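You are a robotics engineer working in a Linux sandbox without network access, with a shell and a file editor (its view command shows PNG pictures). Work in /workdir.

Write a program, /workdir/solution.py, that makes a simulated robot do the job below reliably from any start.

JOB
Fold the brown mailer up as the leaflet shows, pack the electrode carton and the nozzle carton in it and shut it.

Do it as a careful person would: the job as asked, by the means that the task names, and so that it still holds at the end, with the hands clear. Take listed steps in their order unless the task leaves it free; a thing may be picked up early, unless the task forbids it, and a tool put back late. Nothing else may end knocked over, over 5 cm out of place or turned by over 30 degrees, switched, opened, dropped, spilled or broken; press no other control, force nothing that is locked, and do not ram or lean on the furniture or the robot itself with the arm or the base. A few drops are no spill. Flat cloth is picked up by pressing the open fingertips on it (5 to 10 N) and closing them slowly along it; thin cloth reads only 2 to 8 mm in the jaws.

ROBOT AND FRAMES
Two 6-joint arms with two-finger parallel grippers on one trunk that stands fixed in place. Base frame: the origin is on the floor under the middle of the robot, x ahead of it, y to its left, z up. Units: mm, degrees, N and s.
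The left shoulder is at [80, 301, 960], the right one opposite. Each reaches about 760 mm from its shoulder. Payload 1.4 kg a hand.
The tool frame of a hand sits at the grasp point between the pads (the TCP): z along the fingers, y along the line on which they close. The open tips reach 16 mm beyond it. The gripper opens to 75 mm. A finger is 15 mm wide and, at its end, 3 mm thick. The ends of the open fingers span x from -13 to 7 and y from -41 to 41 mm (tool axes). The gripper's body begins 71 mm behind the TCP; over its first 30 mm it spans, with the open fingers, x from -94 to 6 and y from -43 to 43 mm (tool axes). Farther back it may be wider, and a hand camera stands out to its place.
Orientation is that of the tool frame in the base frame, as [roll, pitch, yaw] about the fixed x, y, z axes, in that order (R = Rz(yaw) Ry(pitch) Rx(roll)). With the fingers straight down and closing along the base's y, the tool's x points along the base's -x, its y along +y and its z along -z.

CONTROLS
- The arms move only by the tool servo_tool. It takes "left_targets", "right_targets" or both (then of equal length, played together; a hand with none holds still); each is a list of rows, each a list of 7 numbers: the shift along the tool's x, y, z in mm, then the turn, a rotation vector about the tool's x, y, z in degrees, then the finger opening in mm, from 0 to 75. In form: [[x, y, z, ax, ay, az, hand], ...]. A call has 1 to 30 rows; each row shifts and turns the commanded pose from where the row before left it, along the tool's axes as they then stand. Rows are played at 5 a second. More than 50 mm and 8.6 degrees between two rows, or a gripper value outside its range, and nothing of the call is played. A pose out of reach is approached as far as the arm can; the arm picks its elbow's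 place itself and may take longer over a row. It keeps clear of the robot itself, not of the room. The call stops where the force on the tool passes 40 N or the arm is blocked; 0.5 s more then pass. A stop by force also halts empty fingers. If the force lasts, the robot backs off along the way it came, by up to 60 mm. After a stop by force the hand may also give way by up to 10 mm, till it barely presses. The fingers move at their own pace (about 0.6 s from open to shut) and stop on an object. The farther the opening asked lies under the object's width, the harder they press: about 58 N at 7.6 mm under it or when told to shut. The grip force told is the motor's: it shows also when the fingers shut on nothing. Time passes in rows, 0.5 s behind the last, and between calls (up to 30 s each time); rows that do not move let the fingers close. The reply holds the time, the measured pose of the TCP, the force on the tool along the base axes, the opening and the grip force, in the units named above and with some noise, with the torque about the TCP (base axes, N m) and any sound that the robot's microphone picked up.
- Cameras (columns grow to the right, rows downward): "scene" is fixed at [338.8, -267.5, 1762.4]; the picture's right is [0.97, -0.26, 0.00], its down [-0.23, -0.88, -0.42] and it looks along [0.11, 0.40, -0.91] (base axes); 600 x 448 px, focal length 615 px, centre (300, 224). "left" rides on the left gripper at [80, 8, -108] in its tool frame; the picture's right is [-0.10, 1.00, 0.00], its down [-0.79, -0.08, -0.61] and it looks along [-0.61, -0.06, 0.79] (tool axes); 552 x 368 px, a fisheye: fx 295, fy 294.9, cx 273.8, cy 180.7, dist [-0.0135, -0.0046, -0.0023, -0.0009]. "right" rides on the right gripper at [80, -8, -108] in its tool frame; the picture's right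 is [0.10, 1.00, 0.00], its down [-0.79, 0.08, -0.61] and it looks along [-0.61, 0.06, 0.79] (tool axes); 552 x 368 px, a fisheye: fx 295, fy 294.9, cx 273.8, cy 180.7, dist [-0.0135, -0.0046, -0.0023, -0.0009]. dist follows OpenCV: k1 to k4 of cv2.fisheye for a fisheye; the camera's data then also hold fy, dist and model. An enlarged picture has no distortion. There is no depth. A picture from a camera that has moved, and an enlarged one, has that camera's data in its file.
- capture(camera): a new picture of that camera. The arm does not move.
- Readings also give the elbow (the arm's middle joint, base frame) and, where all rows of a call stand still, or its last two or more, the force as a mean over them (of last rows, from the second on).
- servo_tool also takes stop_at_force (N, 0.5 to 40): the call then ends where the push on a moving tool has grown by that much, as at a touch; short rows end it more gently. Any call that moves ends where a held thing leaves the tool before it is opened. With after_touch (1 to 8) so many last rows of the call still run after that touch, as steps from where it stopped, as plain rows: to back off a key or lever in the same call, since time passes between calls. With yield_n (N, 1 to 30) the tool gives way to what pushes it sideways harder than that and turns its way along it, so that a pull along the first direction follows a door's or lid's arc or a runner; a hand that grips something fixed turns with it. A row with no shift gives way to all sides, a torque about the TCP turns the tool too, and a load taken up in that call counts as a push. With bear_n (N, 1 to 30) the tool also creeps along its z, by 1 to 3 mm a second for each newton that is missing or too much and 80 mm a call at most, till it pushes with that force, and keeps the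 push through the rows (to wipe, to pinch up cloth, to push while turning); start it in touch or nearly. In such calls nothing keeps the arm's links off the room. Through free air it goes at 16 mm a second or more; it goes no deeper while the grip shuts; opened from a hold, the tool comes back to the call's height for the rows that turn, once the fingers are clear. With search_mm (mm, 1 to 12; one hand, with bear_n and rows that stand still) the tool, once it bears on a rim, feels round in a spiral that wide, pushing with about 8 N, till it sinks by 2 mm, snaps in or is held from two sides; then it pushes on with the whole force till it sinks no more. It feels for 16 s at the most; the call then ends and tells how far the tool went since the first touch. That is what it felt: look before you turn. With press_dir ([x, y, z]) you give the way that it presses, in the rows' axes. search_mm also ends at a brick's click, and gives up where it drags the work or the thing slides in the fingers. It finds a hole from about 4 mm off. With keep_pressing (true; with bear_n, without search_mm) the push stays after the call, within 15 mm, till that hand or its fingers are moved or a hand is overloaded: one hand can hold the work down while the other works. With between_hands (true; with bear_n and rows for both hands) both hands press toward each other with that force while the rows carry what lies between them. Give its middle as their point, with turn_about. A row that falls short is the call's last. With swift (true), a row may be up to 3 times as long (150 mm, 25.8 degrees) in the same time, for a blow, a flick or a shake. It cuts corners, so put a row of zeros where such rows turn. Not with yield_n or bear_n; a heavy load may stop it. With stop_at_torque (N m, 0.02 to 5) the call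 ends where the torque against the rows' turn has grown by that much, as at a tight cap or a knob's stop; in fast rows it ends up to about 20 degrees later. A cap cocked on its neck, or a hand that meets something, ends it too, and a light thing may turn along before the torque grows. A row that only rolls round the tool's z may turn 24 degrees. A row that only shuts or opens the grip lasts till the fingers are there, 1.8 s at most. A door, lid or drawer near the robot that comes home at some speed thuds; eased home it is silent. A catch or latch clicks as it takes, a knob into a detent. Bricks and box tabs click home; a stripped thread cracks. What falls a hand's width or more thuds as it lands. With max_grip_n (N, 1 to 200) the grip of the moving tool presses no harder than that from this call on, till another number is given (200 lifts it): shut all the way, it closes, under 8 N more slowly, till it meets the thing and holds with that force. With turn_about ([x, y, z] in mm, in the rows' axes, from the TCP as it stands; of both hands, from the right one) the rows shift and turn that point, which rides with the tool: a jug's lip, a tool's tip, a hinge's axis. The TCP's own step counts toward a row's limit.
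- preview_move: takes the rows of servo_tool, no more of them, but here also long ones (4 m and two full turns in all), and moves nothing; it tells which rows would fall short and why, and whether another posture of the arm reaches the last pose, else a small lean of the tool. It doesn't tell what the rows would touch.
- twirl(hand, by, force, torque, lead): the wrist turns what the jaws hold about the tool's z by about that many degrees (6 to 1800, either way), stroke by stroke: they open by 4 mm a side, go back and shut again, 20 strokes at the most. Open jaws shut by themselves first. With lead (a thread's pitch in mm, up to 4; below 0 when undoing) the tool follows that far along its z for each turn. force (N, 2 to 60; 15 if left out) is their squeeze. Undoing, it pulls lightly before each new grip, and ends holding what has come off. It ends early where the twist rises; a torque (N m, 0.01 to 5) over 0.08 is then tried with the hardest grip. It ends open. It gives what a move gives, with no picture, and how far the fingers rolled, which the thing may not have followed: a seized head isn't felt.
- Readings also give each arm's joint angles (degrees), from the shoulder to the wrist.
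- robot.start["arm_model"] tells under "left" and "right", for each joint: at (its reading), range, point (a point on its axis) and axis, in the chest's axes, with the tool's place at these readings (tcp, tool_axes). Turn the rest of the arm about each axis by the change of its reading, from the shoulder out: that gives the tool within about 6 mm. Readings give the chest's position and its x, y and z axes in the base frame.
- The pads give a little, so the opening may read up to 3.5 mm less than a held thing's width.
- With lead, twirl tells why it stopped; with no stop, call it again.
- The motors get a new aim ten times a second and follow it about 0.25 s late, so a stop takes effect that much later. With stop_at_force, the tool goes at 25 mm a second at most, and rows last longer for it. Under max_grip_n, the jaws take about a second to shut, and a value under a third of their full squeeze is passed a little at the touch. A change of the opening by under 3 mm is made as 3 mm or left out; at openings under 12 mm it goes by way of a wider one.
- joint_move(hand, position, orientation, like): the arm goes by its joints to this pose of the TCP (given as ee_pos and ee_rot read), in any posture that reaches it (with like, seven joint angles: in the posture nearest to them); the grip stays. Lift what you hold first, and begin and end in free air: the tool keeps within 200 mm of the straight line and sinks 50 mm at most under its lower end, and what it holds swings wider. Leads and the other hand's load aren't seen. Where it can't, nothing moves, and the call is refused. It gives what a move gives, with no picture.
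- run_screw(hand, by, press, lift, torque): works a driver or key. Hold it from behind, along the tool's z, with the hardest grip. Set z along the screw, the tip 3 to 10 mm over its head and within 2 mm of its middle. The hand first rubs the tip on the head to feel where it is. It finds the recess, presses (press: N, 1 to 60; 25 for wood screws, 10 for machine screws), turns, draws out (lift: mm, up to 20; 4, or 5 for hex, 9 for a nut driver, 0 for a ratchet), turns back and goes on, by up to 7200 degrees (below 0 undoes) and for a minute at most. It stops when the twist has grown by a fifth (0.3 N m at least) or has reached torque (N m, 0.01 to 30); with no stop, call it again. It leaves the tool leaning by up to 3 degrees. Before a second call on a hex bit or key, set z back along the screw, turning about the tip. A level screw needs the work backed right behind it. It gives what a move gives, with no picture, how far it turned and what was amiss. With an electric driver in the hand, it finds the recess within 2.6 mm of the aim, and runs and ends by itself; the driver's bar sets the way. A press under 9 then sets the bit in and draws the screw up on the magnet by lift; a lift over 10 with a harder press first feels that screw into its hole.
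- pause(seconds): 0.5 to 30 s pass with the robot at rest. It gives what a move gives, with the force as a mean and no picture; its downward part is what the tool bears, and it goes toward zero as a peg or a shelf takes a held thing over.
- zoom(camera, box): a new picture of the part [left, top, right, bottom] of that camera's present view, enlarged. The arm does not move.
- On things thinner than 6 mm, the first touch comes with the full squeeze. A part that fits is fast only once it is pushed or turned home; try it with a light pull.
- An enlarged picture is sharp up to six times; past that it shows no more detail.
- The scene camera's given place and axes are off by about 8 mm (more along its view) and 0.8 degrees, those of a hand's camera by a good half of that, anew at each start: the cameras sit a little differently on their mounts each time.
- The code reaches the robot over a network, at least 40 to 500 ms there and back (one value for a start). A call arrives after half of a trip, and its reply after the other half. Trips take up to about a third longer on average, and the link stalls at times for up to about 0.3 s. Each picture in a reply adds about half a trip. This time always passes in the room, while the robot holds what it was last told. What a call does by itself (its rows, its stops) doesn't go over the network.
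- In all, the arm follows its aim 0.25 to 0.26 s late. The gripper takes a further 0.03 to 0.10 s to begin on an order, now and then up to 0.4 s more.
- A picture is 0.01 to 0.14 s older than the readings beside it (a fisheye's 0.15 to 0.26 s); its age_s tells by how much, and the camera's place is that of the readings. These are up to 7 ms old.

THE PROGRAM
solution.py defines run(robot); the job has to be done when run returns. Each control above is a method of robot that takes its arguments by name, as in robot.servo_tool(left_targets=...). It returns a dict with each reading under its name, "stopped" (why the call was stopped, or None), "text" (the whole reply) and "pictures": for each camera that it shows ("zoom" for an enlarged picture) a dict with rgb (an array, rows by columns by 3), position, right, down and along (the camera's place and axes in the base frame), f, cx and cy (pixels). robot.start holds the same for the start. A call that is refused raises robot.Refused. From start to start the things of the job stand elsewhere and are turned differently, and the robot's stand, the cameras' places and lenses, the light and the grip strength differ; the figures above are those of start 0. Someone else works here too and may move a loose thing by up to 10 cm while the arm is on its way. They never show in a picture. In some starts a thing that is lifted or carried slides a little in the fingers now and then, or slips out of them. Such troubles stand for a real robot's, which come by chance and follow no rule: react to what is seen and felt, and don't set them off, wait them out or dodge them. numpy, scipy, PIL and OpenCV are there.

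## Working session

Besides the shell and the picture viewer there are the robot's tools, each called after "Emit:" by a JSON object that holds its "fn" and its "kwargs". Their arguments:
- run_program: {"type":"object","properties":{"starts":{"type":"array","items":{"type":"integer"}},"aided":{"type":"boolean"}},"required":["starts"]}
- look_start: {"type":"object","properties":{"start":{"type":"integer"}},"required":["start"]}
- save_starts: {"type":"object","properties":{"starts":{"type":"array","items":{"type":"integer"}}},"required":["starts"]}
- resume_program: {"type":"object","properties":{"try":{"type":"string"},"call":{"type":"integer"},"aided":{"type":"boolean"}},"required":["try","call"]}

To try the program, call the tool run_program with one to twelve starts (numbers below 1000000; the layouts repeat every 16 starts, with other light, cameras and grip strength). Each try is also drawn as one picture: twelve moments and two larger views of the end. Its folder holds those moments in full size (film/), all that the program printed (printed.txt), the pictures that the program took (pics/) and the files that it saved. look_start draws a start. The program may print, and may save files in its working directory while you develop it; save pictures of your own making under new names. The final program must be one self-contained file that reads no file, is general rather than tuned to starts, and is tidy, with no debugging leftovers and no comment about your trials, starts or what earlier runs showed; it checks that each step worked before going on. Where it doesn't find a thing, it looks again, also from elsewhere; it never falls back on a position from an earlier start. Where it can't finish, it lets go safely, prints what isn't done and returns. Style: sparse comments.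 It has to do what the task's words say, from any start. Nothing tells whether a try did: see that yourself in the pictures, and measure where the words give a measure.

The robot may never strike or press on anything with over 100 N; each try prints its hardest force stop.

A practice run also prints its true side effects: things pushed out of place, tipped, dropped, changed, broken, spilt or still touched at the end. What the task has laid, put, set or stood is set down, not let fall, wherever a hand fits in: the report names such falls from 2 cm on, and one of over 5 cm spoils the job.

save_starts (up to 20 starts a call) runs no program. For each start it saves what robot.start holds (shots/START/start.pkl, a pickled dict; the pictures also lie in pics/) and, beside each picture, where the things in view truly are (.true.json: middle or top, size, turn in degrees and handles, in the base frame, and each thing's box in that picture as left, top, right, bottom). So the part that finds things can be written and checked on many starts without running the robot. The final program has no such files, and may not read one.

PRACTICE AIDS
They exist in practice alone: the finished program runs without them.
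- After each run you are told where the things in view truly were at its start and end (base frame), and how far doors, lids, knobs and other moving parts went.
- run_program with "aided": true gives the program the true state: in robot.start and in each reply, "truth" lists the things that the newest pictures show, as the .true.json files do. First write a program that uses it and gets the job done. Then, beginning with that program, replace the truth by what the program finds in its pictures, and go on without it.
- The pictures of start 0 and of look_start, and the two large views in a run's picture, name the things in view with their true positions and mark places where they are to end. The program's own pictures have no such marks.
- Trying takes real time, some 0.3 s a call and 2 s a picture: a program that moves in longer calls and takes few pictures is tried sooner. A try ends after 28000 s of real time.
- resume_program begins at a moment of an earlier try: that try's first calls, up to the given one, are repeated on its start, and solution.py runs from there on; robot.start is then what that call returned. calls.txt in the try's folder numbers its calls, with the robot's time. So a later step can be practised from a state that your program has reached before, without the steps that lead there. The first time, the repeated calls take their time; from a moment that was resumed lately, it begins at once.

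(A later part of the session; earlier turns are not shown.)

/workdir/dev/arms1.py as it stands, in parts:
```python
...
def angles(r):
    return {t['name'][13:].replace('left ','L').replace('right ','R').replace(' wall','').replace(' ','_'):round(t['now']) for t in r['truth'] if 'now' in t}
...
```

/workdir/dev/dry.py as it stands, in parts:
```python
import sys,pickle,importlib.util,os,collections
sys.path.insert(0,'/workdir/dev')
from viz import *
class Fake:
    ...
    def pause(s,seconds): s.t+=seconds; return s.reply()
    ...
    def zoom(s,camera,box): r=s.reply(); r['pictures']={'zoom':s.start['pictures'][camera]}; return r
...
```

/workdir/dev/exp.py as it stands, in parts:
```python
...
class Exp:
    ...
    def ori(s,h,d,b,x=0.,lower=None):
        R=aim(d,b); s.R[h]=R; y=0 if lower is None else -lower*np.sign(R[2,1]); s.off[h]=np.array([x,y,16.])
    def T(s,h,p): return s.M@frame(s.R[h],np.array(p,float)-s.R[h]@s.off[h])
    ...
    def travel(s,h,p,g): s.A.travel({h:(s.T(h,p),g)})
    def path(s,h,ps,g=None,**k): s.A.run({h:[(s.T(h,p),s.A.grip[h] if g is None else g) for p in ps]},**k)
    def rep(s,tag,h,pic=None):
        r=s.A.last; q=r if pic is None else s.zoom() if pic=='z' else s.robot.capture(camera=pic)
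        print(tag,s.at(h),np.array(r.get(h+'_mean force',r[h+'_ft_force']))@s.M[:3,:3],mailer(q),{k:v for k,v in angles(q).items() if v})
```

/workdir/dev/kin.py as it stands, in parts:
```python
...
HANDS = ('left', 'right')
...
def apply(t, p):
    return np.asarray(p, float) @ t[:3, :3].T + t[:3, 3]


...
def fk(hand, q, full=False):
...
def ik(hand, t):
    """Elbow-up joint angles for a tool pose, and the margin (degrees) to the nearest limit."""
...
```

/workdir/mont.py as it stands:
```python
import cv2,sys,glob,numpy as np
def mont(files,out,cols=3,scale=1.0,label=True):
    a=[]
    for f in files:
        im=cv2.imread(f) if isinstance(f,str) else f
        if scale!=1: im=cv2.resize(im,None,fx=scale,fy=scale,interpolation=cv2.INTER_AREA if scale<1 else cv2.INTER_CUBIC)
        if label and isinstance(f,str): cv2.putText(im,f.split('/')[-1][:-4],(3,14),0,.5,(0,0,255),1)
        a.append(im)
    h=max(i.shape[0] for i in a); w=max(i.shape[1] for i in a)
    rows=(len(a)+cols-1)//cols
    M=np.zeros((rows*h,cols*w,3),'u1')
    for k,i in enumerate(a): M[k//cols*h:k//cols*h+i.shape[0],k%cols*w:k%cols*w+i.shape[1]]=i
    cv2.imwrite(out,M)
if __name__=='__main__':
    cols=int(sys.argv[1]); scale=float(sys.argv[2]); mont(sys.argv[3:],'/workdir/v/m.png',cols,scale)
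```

Emit:
{"fn": "resume_program", "kwargs": {"try": "006_start14", "call": 1, "aided": true}}

```text
start 14: the program ran to its end; ended at 24 s after 12 calls; force stops 0; side effects: sp box front is still touched; sp box back is still touched; sp box lid is still touched; picture: runs/013_start14/film.png
truly, at the start (base frame, mm): brown mailer middle [374.0, 60.0, 741.0], turned -86.0 degrees; electrode carton middle [340.0, 415.0, 748.0], turned 61.0 degrees; brown mailer inside top [378.0, 61.0, 743.0], turned -86.0 degrees; nozzle carton middle [440.0, -198.0, 748.0], turned 62.0 degrees; brown mailer left wall top middle [362.0, 211.0, 741.0], turned to -0.0 degrees (shut 90.0, open 0.0); brown mailer left outer wall middle [365.0, 178.0, 741.0], turned to -0.0 degrees (shut 90.0, open 0.0); brown mailer right front ear middle [303.0, -53.0, 741.0], turned to -0.0 degrees (shut 90.0, open 0.0); brown mailer left inner wall middle [360.0, 243.0, 741.0], turned to -0.0 degrees (shut 90.0, open 0.0); brown mailer left front ear middle [286.0, 161.0, 741.0], turned to -0.0 degrees (shut 90.0, open 0.0); brown mailer left back ear middle [445.0, 174.0, 741.0], turned to 0.0 degrees (shut 90.0, open 0.0); brown mailer front wall middle [293.0, 54.0, 741.0], turned to 0.0 degrees (shut 90.0, open 0.0); brown mailer right outer wall middle [383.0, -57.0, 741.0], turned to -0.0 degrees (shut 90.0, open 0.0); brown mailer right wall top middle [385.0, -90.0, 741.0], turned to -0.0 degrees (shut 90.0, open 0.0); brown mailer right inner wall middle [388.0, -122.0, 741.0], turned to -0.0 degrees (shut 90.0, open 0.0); brown mailer back wall middle [455.0, 67.0, 741.0], turned to -0.0 degrees (shut 90.0, open 0.0); brown mailer left lid wing middle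 [526.0, 171.0, 741.0], turned to 0.0 degrees (shut 90.0, open 0.0)
truly, at the end (base frame, mm): brown mailer middle [379.0, 58.0, 747.0], turned -86.0 degrees; electrode carton middle [340.0, 415.0, 748.0], turned 61.0 degrees; brown mailer inside top [383.0, 58.0, 748.0], turned -86.0 degrees; nozzle carton middle [440.0, -198.0, 748.0], turned 62.0 degrees; brown mailer back wall middle [460.0, 64.0, 742.0], turned to 5.9 degrees (shut 90.0, open 0.0); brown mailer front wall middle [299.0, 51.0, 756.0], turned to 1.7 degrees (shut 90.0, open 0.0); brown mailer lid middle [539.0, 70.0, 741.0], turned to 0.1 degrees (shut 90.0, open 0.0); brown mailer right front ear middle [309.0, -56.0, 756.0], turned to 0.0 degrees (shut 90.0, open 0.0); brown mailer right back ear middle [466.0, -43.0, 742.0], turned to 0.1 degrees (shut 90.0, open 0.0); brown mailer right lid wing middle [547.0, -28.0, 742.0], turned to 0.1 degrees (shut 90.0, open 0.0); brown mailer right outer wall middle [388.0, -60.0, 747.0], turned to 0.1 degrees (shut 90.0, open 0.0); brown mailer left back ear middle [450.0, 171.0, 742.0], turned to 0.1 degrees (shut 90.0, open 0.0); brown mailer left front ear middle [292.0, 159.0, 756.0], turned to 0.0 degrees (shut 90.0, open 0.0); brown mailer left lid wing middle [531.0, 168.0, 742.0], turned to 0.1 degrees (shut 90.0, open 0.0); brown mailer tuck flap middle [614.0, 76.0, 742.0], turned to -0.0 degrees (shut 90.0, open 0.0); brown mailer right wall top middle [391.0, -93.0, 747.0], turned to -0.0 degrees (shut 90.0, open 0.0)
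truly, parts that move: brown mailer left wall top turns from 90 (shut) to 0 (open) degrees: -0 at the start, -0 to -0 on the way, -0 at the end; brown mailer left outer wall turns from 90 (shut) to 0 (open) degrees: -0 at the start, -0 to -0 on the way, -0 at the end; brown mailer right front ear turns from 90 (shut) to 0 (open) degrees: -0 at the start, -0 to -0 on the way, 0 at the end; brown mailer left inner wall turns from 90 (shut) to 0 (open) degrees: -0 at the start, -0 to -0 on the way, -0 at the end; brown mailer left front ear turns from 90 (shut) to 0 (open) degrees: -0 at the start, -0 to -0 on the way, 0 at the end; brown mailer left back ear turns from 90 (shut) to 0 (open) degrees: 0 at the start, 0 to 0.1 on the way, 0.1 at the end; brown mailer front wall turns from 90 (shut) to 0 (open) degrees: 0 at the start, 0 to 1.7 on the way, 1.7 at the end; brown mailer right outer wall turns from 90 (shut) to 0 (open) degrees: -0 at the start, -0 to 0.1 on the way, 0.1 at the end
hold [28.4 98.6  2.4] [-3.4 -3.8  9.9] ([375.0, 59.0, 742.0], -85.0, 0) {}
touch [  24.  -113.8   -1.4] [ 0.7 -0.7  1.7] ([375.0, 59.0, 742.0], -85.0, 0) {}
in [  25.6 -104.4   -1.4] [ 2.2 -4.   1. ] ([378.0, 58.0, 742.0], -85.0, 0) {}
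-1 [  25.8 -104.1   -0.1] [-1.4 -0.9 -0.5] ([379.0, 58.0, 742.0], -86.0, 0) {}
1 [  25.6 -103.8    1.4] [-0.3 -1.7 -1.4] ([379.0, 58.0, 742.0], -86.0, 1) {'back': 1}
4 [  25.5 -103.6    4.3] [ 0.  -1.8 -2.3] ([379.0, 58.0, 743.0], -86.0, 2) {'back': 2}
8 [  25.8 -103.5    8.2] [ 0.1 -1.7 -2.1] ([379.0, 58.0, 744.0], -86.0, 3) {'back': 3, 'front': 1}
20 [  25.7 -102.4   18. ] [-0.4 -2.1 -1.7] ([379.0, 58.0, 747.0], -86.0, 6) {'back': 6, 'front': 2}
```

```bash
cd /workdir; python3 mont.py 4 0.7 $(ls runs/013*/pics/*png | tail -4)
```

```text
(no output)
```

View /workdir/v/m.png

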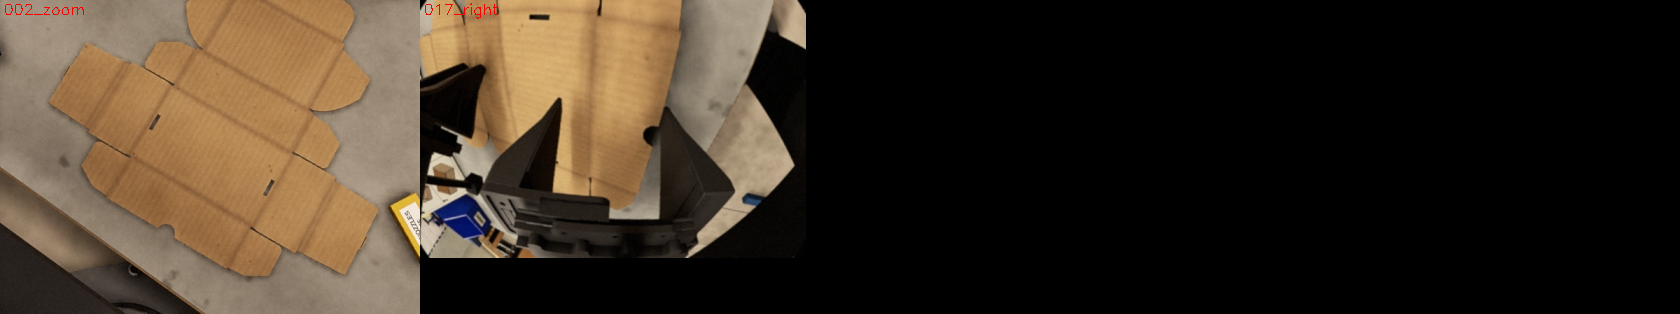

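```bash
cd /workdir; cat > solution.py <<'E'
import sys; sys.path.insert(0,'/workdir/dev')
from exp import *
def run(robot):
    E=Exp(robot); L,R=HANDS
    E.zoom()
    X=25
    E.ori(R,[-.0,.3,-1],[1,0,0],lower=-3);  E.travel(R,(X,-116,40),0)
    E.ori(L,[.8,0,-1],[-1,0,0],x=6); E.travel(L,(X-80,38,70),20); E.path(L,[(X-10,38,8),(X-10,38,-7)],hold=3); E.rep('hold',L)
    E.path(R,[(X,-115,5),(X,-115,-4)],hold=3); E.rep('touch',R)
    E.path(R,[(X,-108,-3.5),(X,-98,-3)],hold=2,step=3); E.rep('in',R)
    for z in (2,8): E.path(R,[(X,-98,z)],hold=2,step=1.5); E.rep(z,R)
    def arc(a,r): return (X,-51.5-r*np.cos(np.radians(a)),1.5+r*np.sin(np.radians(a)))
    E.path(R,[arc(20,47)],hold=2,step=4); E.rep('20',R,R)
    if angles(E.A.last).get('front',99)<5: return
    X=45
    for top in (45,90,120):
        E.path(R,[arc(a,45) for a in range(30,min(top,60)+1,15)])
        E.ori(R,[0,1,-1],[1,0,0],lower=-3)
        E.path(R,[arc(a,45) for a in range(min(top,60),top+1,15)],hold=3); E.rep(top,R)
        E.path(R,[arc(a,45) for a in range(top,14,-15)],hold=3); E.rep('back',R,R if top>50 else None)
    E.A.last=robot.pause(seconds=10); E.rep('10s',R,'z')
E
python3 dev/dry.py 14 | grep -E "DRY|calls"
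```

```text
DRY: call 11 arm gap (17, 1)
calls 23 time 46
```

Emit:
{"fn": "resume_program", "kwargs": {"try": "006_start14", "call": 1, "aided": true}}

```text
start 14: the program ran to its end; ended at 21 s after 10 calls; force stops 0; side effects: sp box is still touched; picture: runs/014_start14/film.png
truly, at the start (base frame, mm): brown mailer middle [374.0, 60.0, 741.0], turned -86.0 degrees; electrode carton middle [340.0, 415.0, 748.0], turned 61.0 degrees; brown mailer inside top [378.0, 61.0, 743.0], turned -86.0 degrees; nozzle carton middle [440.0, -198.0, 748.0], turned 62.0 degrees; brown mailer left wall top middle [362.0, 211.0, 741.0], turned to -0.0 degrees (shut 90.0, open 0.0); brown mailer left outer wall middle [365.0, 178.0, 741.0], turned to -0.0 degrees (shut 90.0, open 0.0); brown mailer right front ear middle [303.0, -53.0, 741.0], turned to -0.0 degrees (shut 90.0, open 0.0); brown mailer left inner wall middle [360.0, 243.0, 741.0], turned to -0.0 degrees (shut 90.0, open 0.0); brown mailer left front ear middle [286.0, 161.0, 741.0], turned to -0.0 degrees (shut 90.0, open 0.0); brown mailer left back ear middle [445.0, 174.0, 741.0], turned to 0.0 degrees (shut 90.0, open 0.0); brown mailer front wall middle [293.0, 54.0, 741.0], turned to 0.0 degrees (shut 90.0, open 0.0); brown mailer right outer wall middle [383.0, -57.0, 741.0], turned to -0.0 degrees (shut 90.0, open 0.0); brown mailer right wall top middle [385.0, -90.0, 741.0], turned to -0.0 degrees (shut 90.0, open 0.0); brown mailer right inner wall middle [388.0, -122.0, 741.0], turned to -0.0 degrees (shut 90.0, open 0.0); brown mailer back wall middle [455.0, 67.0, 741.0], turned to -0.0 degrees (shut 90.0, open 0.0); brown mailer left lid wing middle [526.0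, 171.0, 741.0], turned to 0.0 degrees (shut 90.0, open 0.0)
truly, at the end (base frame, mm): brown mailer middle [377.0, 57.0, 741.0], turned -85.0 degrees; electrode carton middle [340.0, 415.0, 748.0], turned 61.0 degrees; brown mailer inside top [381.0, 57.0, 743.0], turned -85.0 degrees; nozzle carton middle [440.0, -198.0, 748.0], turned 62.0 degrees; brown mailer front wall middle [297.0, 50.0, 742.0], turned to 0.5 degrees (shut 90.0, open 0.0); brown mailer back wall middle [458.0, 63.0, 742.0], turned to 0.0 degrees (shut 90.0, open 0.0); brown mailer right front ear middle [306.0, -57.0, 742.0], turned to 0.0 degrees (shut 90.0, open 0.0); brown mailer right back ear middle [465.0, -44.0, 742.0], turned to 0.1 degrees (shut 90.0, open 0.0); brown mailer right outer wall middle [387.0, -61.0, 742.0], turned to 0.0 degrees (shut 90.0, open 0.0); brown mailer lid middle [537.0, 69.0, 742.0], turned to -0.0 degrees (shut 90.0, open 0.0); brown mailer left back ear middle [448.0, 170.0, 742.0], turned to 0.0 degrees (shut 90.0, open 0.0); brown mailer left front ear middle [289.0, 157.0, 742.0], turned to -0.0 degrees (shut 90.0, open 0.0); brown mailer left outer wall middle [368.0, 174.0, 742.0], turned to 0.0 degrees (shut 90.0, open 0.0); brown mailer right wall top middle [389.0, -94.0, 742.0], turned to -0.0 degrees (shut 90.0, open 0.0); brown mailer right lid wing middle [545.0, -29.0, 742.0], turned to 0.0 degrees (shut 90.0, open 0.0); brown mailer left lid wing middle [530.0, 168.0, 742.0], turned to -0.0 degrees (shut 90.0, open 0.0)
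truly, parts that move: brown mailer left wall top turns from 90 (shut) to 0 (open) degrees: -0 at the start, -0 to -0 on the way, -0 at the end; brown mailer left outer wall turns from 90 (shut) to 0 (open) degrees: -0 at the start, -0 to -0 on the way, 0 at the end; brown mailer right front ear turns from 90 (shut) to 0 (open) degrees: -0 at the start, -0 to -0 on the way, 0 at the end; brown mailer left inner wall turns from 90 (shut) to 0 (open) degrees: -0 at the start, -0 to -0 on the way, -0 at the end; brown mailer left front ear turns from 90 (shut) to 0 (open) degrees: -0 at the start, -0 to -0 on the way, -0 at the end; brown mailer left back ear turns from 90 (shut) to 0 (open) degrees: 0 at the start, 0 to 0 on the way, 0 at the end; brown mailer front wall turns from 90 (shut) to 0 (open) degrees: 0 at the start, 0 to 0.6 on the way, 0.5 at the end; brown mailer right outer wall turns from 90 (shut) to 0 (open) degrees: -0 at the start, -0 to -0 on the way, 0 at the end
hold [19.6 36.2  1.9] [-6.8 -4.5 16.6] ([375.0, 59.0, 741.0], -85.0, 0) {}
touch [  23.7 -114.5   -1. ] [-0.  -0.3  2.1] ([375.0, 58.0, 741.0], -85.0, 0) {}
in [  25.6 -106.    -1.1] [ 1.6 -5.6  5.1] ([375.0, 58.0, 741.0], -85.0, 0) {}
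2 [  26.1 -104.2    0.6] [-0.8 -1.1 -1.9] ([377.0, 57.0, 741.0], -85.0, 0) {'front': 1}
8 [ 23.1 -99.1   8.6] [-1.5  0.5 -1.1] ([377.0, 57.0, 741.0], -85.0, 0) {}
20 [ 23.  -95.3  18.1] [ 0.1 -0.  -1.1] ([377.0, 57.0, 741.0], -85.0, 0) {}
```

```bash
cd /workdir; python3 mont.py 4 0.7 $(ls runs/014*/pics/*png | tail -4)
```

```text
(no output)
```

View /workdir/v/m.png

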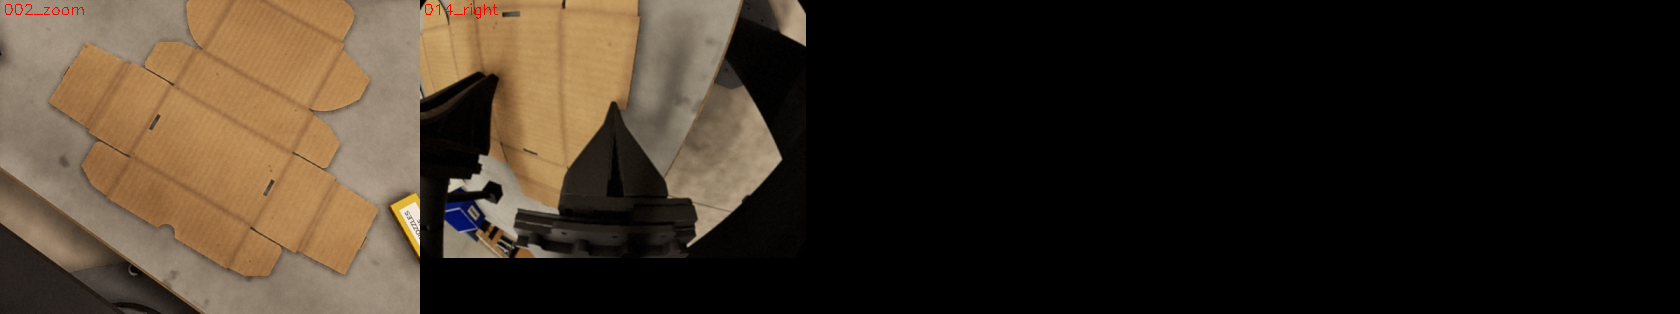

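```bash
cd /workdir; cat > solution.py <<'E'
import sys; sys.path.insert(0,'/workdir/dev')
from exp import *
def run(robot):
    E=Exp(robot); L,R=HANDS
    E.zoom()
    X=45
    E.ori(R,[-.0,.25,-1],[1,0,0],lower=15);  E.travel(R,(X,-116,40),30)
    E.ori(L,[.6,0,-1],[-1,0,0],x=6); E.travel(L,(X-100,40,70),10); E.path(L,[(X-35,40,8),(X-35,40,0),(X-38,38,-11)],hold=3); E.rep('hold',L)
    E.path(R,[(X,-115,5),(X,-115,-4)],hold=3); E.rep('touch',R)
    E.path(R,[(X,-108,-3.5),(X,-90,-2)],hold=2,step=3); E.rep('in',R)
    for z in (1,4,8,14): E.path(R,[(X,-90,z)],hold=2,step=1.5); E.rep(z,R)
    def arc(a,r): return (X,-51.5-r*np.cos(np.radians(a)),1.5+r*np.sin(np.radians(a)))
    E.path(R,[arc(30,40)],hold=2,step=4); E.rep('30',R,R)
    if angles(E.A.last).get('front',0)<5 and E.A.last['truth']: return
    X=55
    for top in (45,90,120):
        E.path(R,[arc(a,40) for a in range(30,min(top,60)+1,15)],g=10)
        E.ori(R,[0,1,-1],[1,0,0],lower=-8)
        E.path(R,[arc(a,45) for a in range(min(top,60),top+1,15)],hold=3); E.rep(top,R)
        E.path(R,[arc(a,45) for a in range(top,14,-15)],hold=3); E.rep('back',R,R if top>50 else None)
    E.A.last=robot.pause(seconds=10); E.rep('10s',R,'z')
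E
python3 dev/dry.py 14 | grep -E "DRY|calls"
```

```text
DRY: call 4 arm gap (26, 7)
DRY: call 6 arm gap (16, 8)
DRY: call 7 arm gap (15, 3)
DRY: call 8 arm gap (14, 3)
DRY: call 9 arm gap (13, 0)
DRY: call 10 arm gap (11, 3)
DRY: call 11 arm gap (4, 2)
DRY: call 13 arm gap (8, 1)
DRY: call 14 arm gap (20, 0)
calls 25 time 49
```

Emit:
{"fn": "resume_program", "kwargs": {"try": "006_start14", "call": 1, "aided": true}}

```text
start 14: the program ran to its end; ended at 25 s after 12 calls; force stops 0; side effects: sp box is still touched; picture: runs/015_start14/film.png
truly, at the start (base frame, mm): brown mailer middle [374.0, 60.0, 741.0], turned -86.0 degrees; electrode carton middle [340.0, 415.0, 748.0], turned 61.0 degrees; brown mailer inside top [378.0, 61.0, 743.0], turned -86.0 degrees; nozzle carton middle [440.0, -198.0, 748.0], turned 62.0 degrees; brown mailer left wall top middle [362.0, 211.0, 741.0], turned to -0.0 degrees (shut 90.0, open 0.0); brown mailer left outer wall middle [365.0, 178.0, 741.0], turned to -0.0 degrees (shut 90.0, open 0.0); brown mailer right front ear middle [303.0, -53.0, 741.0], turned to -0.0 degrees (shut 90.0, open 0.0); brown mailer left inner wall middle [360.0, 243.0, 741.0], turned to -0.0 degrees (shut 90.0, open 0.0); brown mailer left front ear middle [286.0, 161.0, 741.0], turned to -0.0 degrees (shut 90.0, open 0.0); brown mailer left back ear middle [445.0, 174.0, 741.0], turned to 0.0 degrees (shut 90.0, open 0.0); brown mailer front wall middle [293.0, 54.0, 741.0], turned to 0.0 degrees (shut 90.0, open 0.0); brown mailer right outer wall middle [383.0, -57.0, 741.0], turned to -0.0 degrees (shut 90.0, open 0.0); brown mailer right wall top middle [385.0, -90.0, 741.0], turned to -0.0 degrees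 (shut 90.0, open 0.0); brown mailer right inner wall middle [388.0, -122.0, 741.0], turned to -0.0 degrees (shut 90.0, open 0.0); brown mailer back wall middle [455.0, 67.0, 741.0], turned to -0.0 degrees (shut 90.0, open 0.0); brown mailer left lid wing middle [526.0, 171.0, 741.0], turned to 0.0 degrees (shut 90.0, open 0.0)
truly, at the end (base frame, mm): brown mailer middle [377.0, 58.0, 741.0], turned -85.0 degrees; electrode carton middle [340.0, 415.0, 748.0], turned 61.0 degrees; brown mailer inside top [381.0, 59.0, 743.0], turned -85.0 degrees; nozzle carton middle [440.0, -198.0, 748.0], turned 62.0 degrees; brown mailer back wall middle [458.0, 65.0, 742.0], turned to 0.2 degrees (shut 90.0, open 0.0); brown mailer front wall middle [296.0, 51.0, 742.0], turned to -0.0 degrees (shut 90.0, open 0.0); brown mailer right front ear middle [307.0, -56.0, 742.0], turned to 0.0 degrees (shut 90.0, open 0.0); brown mailer right back ear middle [465.0, -42.0, 742.0], turned to 0.0 degrees (shut 90.0, open 0.0); brown mailer right outer wall middle [387.0, -59.0, 741.0], turned to 0.0 degrees (shut 90.0, open 0.0); brown mailer left back ear middle [447.0, 172.0, 742.0], turned to 0.0 degrees (shut 90.0, open 0.0); brown mailer lid middle [537.0, 72.0, 742.0], turned to -0.0 degrees (shut 90.0, open 0.0); brown mailer left outer wall middle [367.0, 176.0, 742.0], turned to 0.2 degrees (shut 90.0, open 0.0); brown mailer right wall top middle [390.0, -92.0, 742.0], turned to -0.0 degrees (shut 90.0, open 0.0); brown mailer right lid wing middle [545.0, -26.0, 742.0], turned to -0.0 degrees (shut 90.0, open 0.0); brown mailer left front ear middle [288.0, 158.0, 742.0], turned to 0.0 degrees (shut 90.0, open 0.0); brown mailer left lid wing middle [528.0, 170.0, 742.0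], turned to -0.0 degrees (shut 90.0, open 0.0)
truly, parts that move: brown mailer left wall top turns from 90 (shut) to 0 (open) degrees: -0 at the start, -0 to -0 on the way, -0 at the end; brown mailer left outer wall turns from 90 (shut) to 0 (open) degrees: -0 at the start, -0 to 0.2 on the way, 0.2 at the end; brown mailer right front ear turns from 90 (shut) to 0 (open) degrees: -0 at the start, -0 to -0 on the way, 0 at the end; brown mailer left inner wall turns from 90 (shut) to 0 (open) degrees: -0 at the start, -0 to -0 on the way, -0 at the end; brown mailer left front ear turns from 90 (shut) to 0 (open) degrees: -0 at the start, -0 to -0 on the way, 0 at the end; brown mailer left back ear turns from 90 (shut) to 0 (open) degrees: 0 at the start, 0 to 0 on the way, 0 at the end; brown mailer front wall turns from 90 (shut) to 0 (open) degrees: 0 at the start, 0 to 7 on the way, -0 at the end; brown mailer right outer wall turns from 90 (shut) to 0 (open) degrees: -0 at the start, -0 to -0 on the way, 0 at the end
hold [12.  36.6  0.7] [-5.3 -2.4 22.5] ([374.0, 60.0, 741.0], -86.0, 0) {}
touch [  43.6 -113.3   -1.5] [ 0.3 -0.5  1.4] ([374.0, 60.0, 741.0], -86.0, 0) {}
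in [  46.5 -104.9   -1.4] [ 2.2 -6.2  1.7] ([376.0, 59.0, 741.0], -85.0, 0) {}
1 [  46.6 -104.9   -0.6] [ 0.5 -4.5 -1.4] ([376.0, 59.0, 741.0], -85.0, 0) {'front': 1}
4 [  46.6 -104.7    3. ] [-1.8 -2.6 -2.9] ([376.0, 59.0, 741.0], -85.0, 0) {'front': 4}
8 [  46.5 -104.     6.7] [ 0.6 -4.1 -2.8] ([376.0, 59.0, 742.0], -85.0, 0) {'front': 7}
14 [ 45.  -91.9  14.9] [-0.5  0.3 -1.1] ([377.0, 58.0, 741.0], -85.0, 0) {}
30 [ 43.4 -87.7  18.3] [ 0.1  0.  -0.7] ([377.0, 58.0, 741.0], -85.0, 0) {}
```

```bash
cd /workdir; python3 mont.py 4 0.7 $(ls runs/015*/pics/*png | tail -4)
```

```text
(no output)
```

View /workdir/v/m.png

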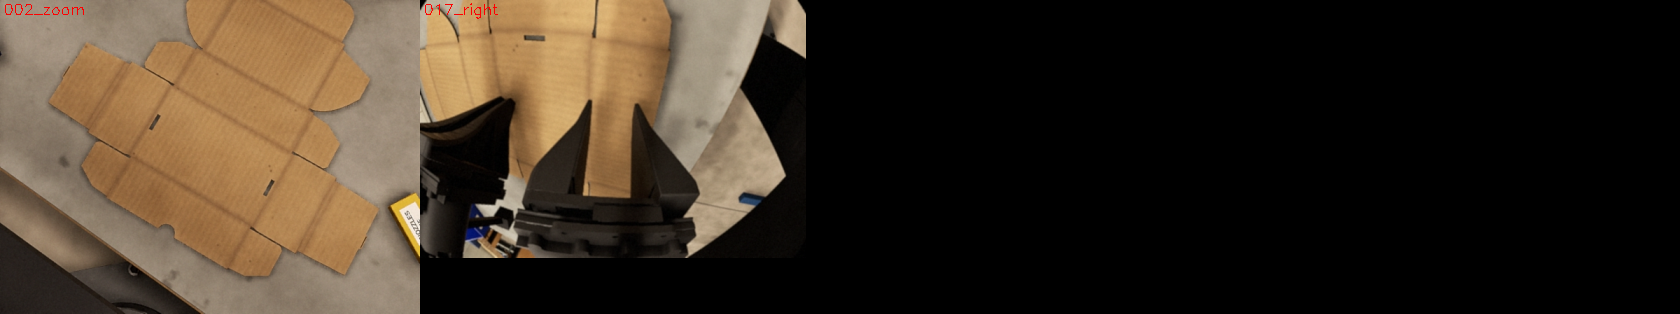

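```bash
cd /workdir; cat >> dev/kin.py <<'E'


def jacobian(hand, q, point):
    """Metres of a point's motion, and turn, for each radian of each joint."""
    _, p, a = fk(hand, q, True)
    return np.vstack([np.cross(a, (point - p) / 1000).T, a.T])
E
cat >> dev/exp.py <<'E'
KP=np.array([80,80,80,40,10,10.])
def loaded(h,T,point,F):
    q=ik(h,T)[0]; return fk(h,q+np.degrees(jacobian(h,q,point)[:3].T@F/KP))
def push(s,h,items,g=None,**k):
    s.A.run({h:[(loaded(h,s.T(h,p),apply(s.M,p),s.M[:3,:3]@np.array(F,float)),s.A.grip[h] if g is None else g) for p,F in items]},**k)
    s.log.append((h,s.A.cmd[h],{k:v for k,v in s.A.last.items() if k.startswith(h)})); pickle.dump(s.log,open('log.pkl','wb'))
Exp.push=push; Exp.log=[]
E
cat > solution.py <<'E'
import sys; sys.path.insert(0,'/workdir/dev')
from exp import *
def run(robot):
    E=Exp(robot); L,R=HANDS
    E.zoom()
    X=45
    E.ori(R,[-.0,.2,-1],[1,0,0],lower=20);  E.travel(R,(X,-116,40),40)
    E.ori(L,[.8,0,-1],[-1,0,0],x=6); E.travel(L,(X-100,44,70),10); E.path(L,[(X-35,44,8),(X-35,44,2)])
    for f in (12,25): E.push(L,[((X-35,44,2),(0,0,-f))],hold=3,step=4); E.rep('hold',L)
    E.push(R,[((X,-115,5),(0,0,0)),((X,-115,-2),(0,0,-3))],hold=3); E.rep('touch',R)
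    E.push(R,[((X,-108,-2),(0,0,-1)),((X,-108,-2),(0,10,-1))],hold=2,step=3); E.rep('in',R)
    def arc(a,r): return (X,-49.5-r*np.cos(np.radians(a)),-1.5+r*np.sin(np.radians(a)))
    def f(a,n,t): a=np.radians(a); return (0,n*np.cos(a)+t*np.sin(a),t*np.cos(a)-n*np.sin(a))
    for a in (5,10,15,22,30,40): E.push(R,[(arc(a,57),f(a,10,min(a/4,3)))],hold=2,step=2.5); E.rep(a,R)
    E.rep('pic',R,R)
    E.push(R,[((X,-118,20),(0,0,0))],hold=2); E.rep('rel',R)
    if angles(E.A.last).get('front',0)<5 and E.A.last['truth']: return
    X=60
    E.ori(R,[0,1,-1],[1,0,0],lower=-3); E.path(R,[arc(5,70)],g=0)
    for top in (60,90,120):
        E.path(R,[arc(a,45) for a in range(15,top+1,15)],hold=3); E.rep(top,R)
        E.path(R,[arc(a,45) for a in range(top,14,-15)],hold=3); E.rep('back',R,R if top>70 else None)
    E.A.last=robot.pause(seconds=10); E.rep('10s',R,'z')
E
python3 dev/dry.py 14 | grep -E "DRY|calls"
```

```text
DRY: call 4 arm gap (15, 2)
DRY: call 5 arm gap (11, 6)
DRY: call 6 arm gap (11, 1)
DRY: call 7 arm gap (13, 4)
DRY: call 8 arm gap (1, 17)
DRY: call 9 arm gap (1, 0)
DRY: call 10 arm gap (3, 0)
DRY: call 11 arm gap (4, 3)
DRY: call 12 arm gap (4, 0)
DRY: call 13 arm gap (3, 1)
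DRY: call 14 arm gap (2, 0)
DRY: call 16 arm gap (4, 0)
DRY: call 17 arm gap (33, 0)
DRY: call 23 arm gap (15, 7)
DRY: call 24 arm gap (15, 0)
calls 27 time 61
```

```bash
cd /workdir; ls; ls dev; cat solution.py; wc -l dev/*.py
```

```text
dev
geo.py
mont.py
pics
rect.py
runs
shots
solution.py
start0
v
__pycache__
arms0.py
arms1.py
blank.py
cal14.pkl
cal4.pkl
calib0.py
cam.py
dry.py
exp.py
kin.py
model.py
t_cal.py
t_cal2.py
t_kin.py
t_shape.py
viz.py
import sys; sys.path.insert(0,'/workdir/dev')
from exp import *
def run(robot):
    E=Exp(robot); L,R=HANDS
    E.zoom()
    X=45
    E.ori(R,[-.0,.2,-1],[1,0,0],lower=20);  E.travel(R,(X,-116,40),40)
    E.ori(L,[.8,0,-1],[-1,0,0],x=6); E.travel(L,(X-100,44,70),10); E.path(L,[(X-35,44,8),(X-35,44,2)])
    for f in (12,25): E.push(L,[((X-35,44,2),(0,0,-f))],hold=3,step=4); E.rep('hold',L)
    E.push(R,[((X,-115,5),(0,0,0)),((X,-115,-2),(0,0,-3))],hold=3); E.rep('touch',R)
    E.push(R,[((X,-108,-2),(0,0,-1)),((X,-108,-2),(0,10,-1))],hold=2,step=3); E.rep('in',R)
    def arc(a,r): return (X,-49.5-r*np.cos(np.radians(a)),-1.5+r*np.sin(np.radians(a)))
    def f(a,n,t): a=np.radians(a); return (0,n*np.cos(a)+t*np.sin(a),t*np.cos(a)-n*np.sin(a))
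    for a in (5,10,15,22,30,40): E.push(R,[(arc(a,57),f(a,10,min(a/4,3)))],hold=2,step=2.5); E.rep(a,R)
    E.rep('pic',R,R)
    E.push(R,[((X,-118,20),(0,0,0))],hold=2); E.rep('rel',R)
    if angles(E.A.last).get('front',0)<5 and E.A.last['truth']: return
    X=60
    E.ori(R,[0,1,-1],[1,0,0],lower=-3); E.path(R,[arc(5,70)],g=0)
    for top in (60,90,120):
        E.path(R,[arc(a,45) for a in range(15,top+1,15)],hold=3); E.rep(top,R)
        E.path(R,[arc(a,45) for a in range(top,14,-15)],hold=3); E.rep('back',R,R if top>70 else None)
    E.A.last=robot.pause(seconds=10); E.rep('10s',R,'z')
   52 dev/arms0.py
   35 dev/arms1.py
   32 dev/blank.py
   20 dev/calib0.py
   49 dev/cam.py
   36 dev/dry.py
   23 dev/exp.py
  128 dev/kin.py
   80 dev/model.py
   54 dev/t_cal.py
   29 dev/t_cal2.py
    9 dev/t_kin.py
   13 dev/t_shape.py
   53 dev/viz.py
  613 total
```

View /workdir/start0/pics/000_scene.png

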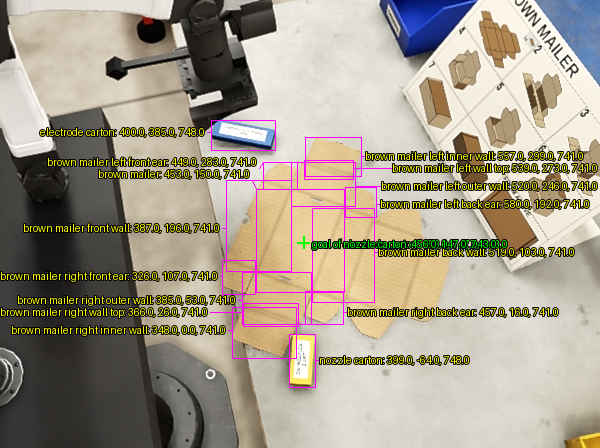

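```bash
cd /workdir/dev; cat kin.py arms0.py arms1.py exp.py
```

```text
import numpy as np
from scipy.spatial.transform import Rotation as Ro

HANDS = ('left', 'right')
SIDE = {'left': 1.0, 'right': -1.0}
TABLE = 740.0
Q_LO = np.array([-148, -88, 2, -88, 2, -118.0])
Q_HI = np.array([173, 118, 175, 88, 178, 118.0])
Q_REF = np.array([0, 0, 90, 90, 90, 0.0])
UP = np.array([0, 0, 1.0])


def unit(v):
    v = np.asarray(v, float)
    return v / np.linalg.norm(v)


def rot(axis, deg):
    x, y, z = axis
    k = np.array([[0, -z, y], [z, 0, -x], [-y, x, 0.0]])
    a = np.radians(deg)
    return np.eye(3) + np.sin(a) * k + (1 - np.cos(a)) * (k @ k)


def frame(r=None, p=(0, 0, 0)):
    t = np.eye(4)
    if r is not None:
        t[:3, :3] = r
    t[:3, 3] = p
    return t


def inv(t):
    return frame(t[:3, :3].T, -t[:3, :3].T @ t[:3, 3])


def apply(t, p):
    return np.asarray(p, float) @ t[:3, :3].T + t[:3, 3]


def about(point, axis, deg):
    r = rot(axis, deg)
    return frame(r, np.asarray(point, float) - r @ point)


def twist(v):
    return frame(Ro.from_rotvec(v[3:6], degrees=True).as_matrix(), v[:3])


def untwist(t):
    return np.r_[t[:3, 3], Ro.from_matrix(t[:3, :3]).as_rotvec(degrees=True)]


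def planar(x, y, yaw, z=TABLE):
    return frame(rot(UP, yaw), (x, y, z))


def yaw_of(t):
    return np.degrees(np.arctan2(t[1, 0], t[0, 0]))


def wrap(a, period=360.0):
    return (a + period / 2) % period - period / 2


def joint_axes(hand):
    s = SIDE[hand]
    points = np.array([[60, 0, 919], [80, 0, 960], [80, 0, 1224], [325, 0, 1284],
                       [364.5, 0, 1210], [325, 0, 1174.7]]) + [0, 300 * s, 0]
    axes = np.array([[0, 0, -s], [0, 1, 0], [0, 1, 0], [0, 1, 0], [s, 0, 0], [0, 0, s]])
    return points, axes, frame(np.diag([-1, 1, -1.0]), (281, 300 * s, 1043.7))


def fk(hand, q, full=False):
    points, axes, tool = joint_axes(hand)
    t, ps, axs = np.eye(4), [], []
    for p, a, d in zip(points, axes, q - Q_REF):
        ps.append(apply(t, p))
        axs.append(t[:3, :3] @ a)
        t = t @ about(p, a, d)
    return (t @ tool, np.array(ps), np.array(axs)) if full else t @ tool


def ik(hand, t):
    """Elbow-up joint angles for a tool pose, and the margin (degrees) to the nearest limit."""
    s = SIDE[hand]
    r = t[:3, :3]
    wrist = apply(t, (-44, 0, -166.3)) - (60, 300 * s, 960)
    heading = np.degrees(np.arctan2(wrist[1], wrist[0]))
    m = rot(UP, -heading) @ r @ np.diag([-1, 1, -1.0])
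    pitch, roll, spin = Ro.from_matrix(m).as_euler('YXZ', degrees=True)
    u = np.hypot(wrist[0], wrist[1]) - 20 + 74 * np.sin(np.radians(pitch))
    v = wrist[2] + 74 * np.cos(np.radians(pitch))
    d, fore = np.hypot(u, v), np.hypot(245, 60)
    c = (d * d - 264 ** 2 - fore ** 2) / (2 * 264 * fore)
    bend = np.arccos(np.clip(c, -1, 1))
    q2 = np.degrees(np.arctan2(u, v) - np.arctan2(fore * np.sin(bend), 264 + fore * np.cos(bend)))
    q3 = np.degrees(bend) + 13.76
    q = np.array([-s * heading, q2, q3, 180 + pitch - q2 - q3, 90 + s * roll, s * spin])
    margin = min((q - Q_LO).min(), (Q_HI - q).min(), q3 - 35)
    return q, margin - max(0.0, d - 264 - fore)


def joints(reply, hand):
    return np.array(reply[hand + '_joint angles'], float)[[0, 1, 3, 4, 5, 6]]


def read_pose(reply, hand):
    return frame(Ro.from_euler('xyz', reply[hand + '_ee_rot'], degrees=True).as_matrix(),
                 reply[hand + '_ee_pos'])


def between(a, b, f):
    turn = Ro.from_matrix(a[:3, :3].T @ b[:3, :3]).as_rotvec()
    return frame(a[:3, :3] @ Ro.from_rotvec(turn * f).as_matrix(), a[:3, 3] + f * (b[:3, 3] - a[:3, 3]))


def aim(along, back):
    """Tool axes with the fingers along one direction and the camera side toward another."""
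    z = unit(along)
    x = unit(np.asarray(back, float) - z * (z @ back))
    return np.column_stack([x, np.cross(z, x), z])


def jacobian(hand, q, point):
    """Metres of a point's motion, and turn, for each radian of each joint."""
    _, p, a = fk(hand, q, True)
    return np.vstack([np.cross(a, (point - p) / 1000).T, a.T])
import numpy as np
from kin import *
from cam import *


class Arms:
    def __init__(self, robot):
        self.robot = robot
        self.last = robot.start
        self.cmd = {h: read_pose(robot.start, h) for h in HANDS}
        self.grip = {h: 75.0 for h in HANDS}

    def pose(self, h):
        return read_pose(self.last, h)

    def play(self, paths, step=40.0, turn=8.0, hold=0, **kw):
        """paths: hand -> list of (pose, grip)."""
        n = max(len(p) for p in paths.values())
        rows = {h: [] for h in paths}
        cur = {h: self.cmd[h] for h in paths}
        poses = {h: [] for h in paths}
        for i in range(n):
            tg = {h: p[min(i, len(p) - 1)] for h, p in paths.items()}
            k = 1
            for h in paths:
                d = untwist(inv(cur[h]) @ tg[h][0])
                k = max(k, int(np.ceil(np.linalg.norm(d[:3]) / step)), int(np.ceil(np.linalg.norm(d[3:]) / turn)))
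            for h in paths:
                a = cur[h]
                for j in range(1, k + 1):
                    t = between(a, tg[h][0], j / k)
                    rows[h].append([float(v) for v in untwist(inv(cur[h]) @ t)] + [float(tg[h][1])])
                    cur[h] = t
                    poses[h].append(t)
        for h in paths:
            for _ in range(hold):
                rows[h].append([0.0] * 6 + [rows[h][-1][6]]); poses[h].append(poses[h][-1])
        total = len(rows[h])
        for i in range(0, total, 30):
            self.last = self.robot.servo_tool(**{h + '_targets': r[i:i + 30] for h, r in rows.items()}, **kw)
            for h in paths:
                j = min(i + 30, total) - 1
                self.cmd[h] = poses[h][j]; self.grip[h] = rows[h][j][6]
            if self.last['stopped']:
                print('STOP', self.last['stopped'])
                for h in paths:
                    self.cmd[h] = self.pose(h)
                break
        return self.last

    def go(self, h, t, grip=None, **kw):
        return self.play({h: [(t, self.grip[h] if grip is None else grip)]}, **kw)
from arms0 import *
import pickle
np.set_printoptions(precision=1,suppress=True,linewidth=170)
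STD={'stopped','text','t','truth','pictures','chest position','chest axes'}
class Arms1(Arms):
    def __init__(self,robot,cal):
        super().__init__(robot); self.cal=cal
        self.grip={h:robot.start[h+'_grip_width'] for h in HANDS}
    def true(self,h,T=None):
        c=self.cal[h]; return c['base']@fk(h,ik(h,self.pose(h) if T is None else T)[0]+c['dq'])
    def nominal(self,h,T):
        c=self.cal[h]; q,m=ik(h,inv(c['base'])@T); q=q-c['dq']
        if m<2: raise Exception(f'UNREACHABLE {h} {T[:3,3]} {q} {m}')
        return fk(h,q)
    def notes(self):
        x=[k+(': '+str(v) if v not in (None,True,'') else '') for k,v in self.last.items() if k not in STD and not k.startswith(('left_','right_')) and 'joints allow' not in k]
        if x: print('NOTE',x)
    def run(self,paths,**kw):
        r=self.play({h:[(self.nominal(h,T),g) for T,g in p] for h,p in paths.items()},**kw); self.notes(); return r
    def to(self,h,T,g=None,**kw):
        return self.run({h:[(T,self.grip[h] if g is None else g)]},**kw)
    def travel(self,goals,**kw):
        qs={h:(ik(h,self.cmd[h])[0],ik(h,self.nominal(h,T))[0]) for h,(T,g) in goals.items()}
        for n in range(1,60):
            ps={h:[fk(h,a+(b-a)*i/n) for i in range(n+1)] for h,(a,b) in qs.items()}
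            d=np.array([untwist(inv(a)@b) for p in ps.values() for a,b in zip(p,p[1:])])
            if np.linalg.norm(d[:,:3],axis=1).max()<48 and np.linalg.norm(d[:,3:],axis=1).max()<8.3: break
        r=self.play({h:[(T,goals[h][1]) for T in p[1:]] for h,p in ps.items()},step=49,turn=8.5,**kw); self.notes(); return r
def angles(r):
    return {t['name'][13:].replace('left ','L').replace('right ','R').replace(' wall','').replace(' ','_'):round(t['now']) for t in r['truth'] if 'now' in t}
def mailer(r):
    m=[t for t in r['truth'] if t['name']=='brown mailer']
    return (m[0]['centre'],m[0]['yaw'],m[0]['tilt']) if m else None
def tipat(R,p,x=-3.0,y=0.0):
    return frame(R,np.asarray(p,float)-R@np.array([x,y,16.0]))
from arms1 import *
class Exp:
    def __init__(s,robot,M=planar(374,60,-85.6),start=14):
        s.robot=robot; s.A=Arms1(robot,pickle.load(open(f'/workdir/dev/cal{start}.pkl','rb'))); s.M=M
        s.sc=View(pickle.load(open(f'/workdir/shots/{start}/start.pkl','rb'))['pictures']['scene']); s.off={h:np.array([0,0,16.]) for h in HANDS}; s.R={}
    def zoom(s,p=(0,0,30),w=130):
        u,v=s.sc.project(apply(s.M,p)); return s.robot.zoom(camera='scene',box=[int(u-w),int(v-w*.75),int(u+w),int(v+w*.75)])
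    def ori(s,h,d,b,x=0.,lower=None):
        R=aim(d,b); s.R[h]=R; y=0 if lower is None else -lower*np.sign(R[2,1]); s.off[h]=np.array([x,y,16.])
    def T(s,h,p): return s.M@frame(s.R[h],np.array(p,float)-s.R[h]@s.off[h])
    def at(s,h): return apply(inv(s.M)@s.A.true(h),s.off[h])
    def travel(s,h,p,g): s.A.travel({h:(s.T(h,p),g)})
    def path(s,h,ps,g=None,**k): s.A.run({h:[(s.T(h,p),s.A.grip[h] if g is None else g) for p in ps]},**k)
    def rep(s,tag,h,pic=None):
        r=s.A.last; q=r if pic is None else s.zoom() if pic=='z' else s.robot.capture(camera=pic)
        print(tag,s.at(h),np.array(r.get(h+'_mean force',r[h+'_ft_force']))@s.M[:3,:3],mailer(q),{k:v for k,v in angles(q).items() if v})
KP=np.array([80,80,80,40,10,10.])
def loaded(h,T,point,F):
    q=ik(h,T)[0]; return fk(h,q+np.degrees(jacobian(h,q,point)[:3].T@F/KP))
def push(s,h,items,g=None,**k):
    s.A.run({h:[(loaded(h,s.T(h,p),apply(s.M,p),s.M[:3,:3]@np.array(F,float)),s.A.grip[h] if g is None else g) for p,F in items]},**k)
    s.log.append((h,s.A.cmd[h],{k:v for k,v in s.A.last.items() if k.startswith(h)})); pickle.dump(s.log,open('log.pkl','wb'))
Exp.push=push; Exp.log=[]
```

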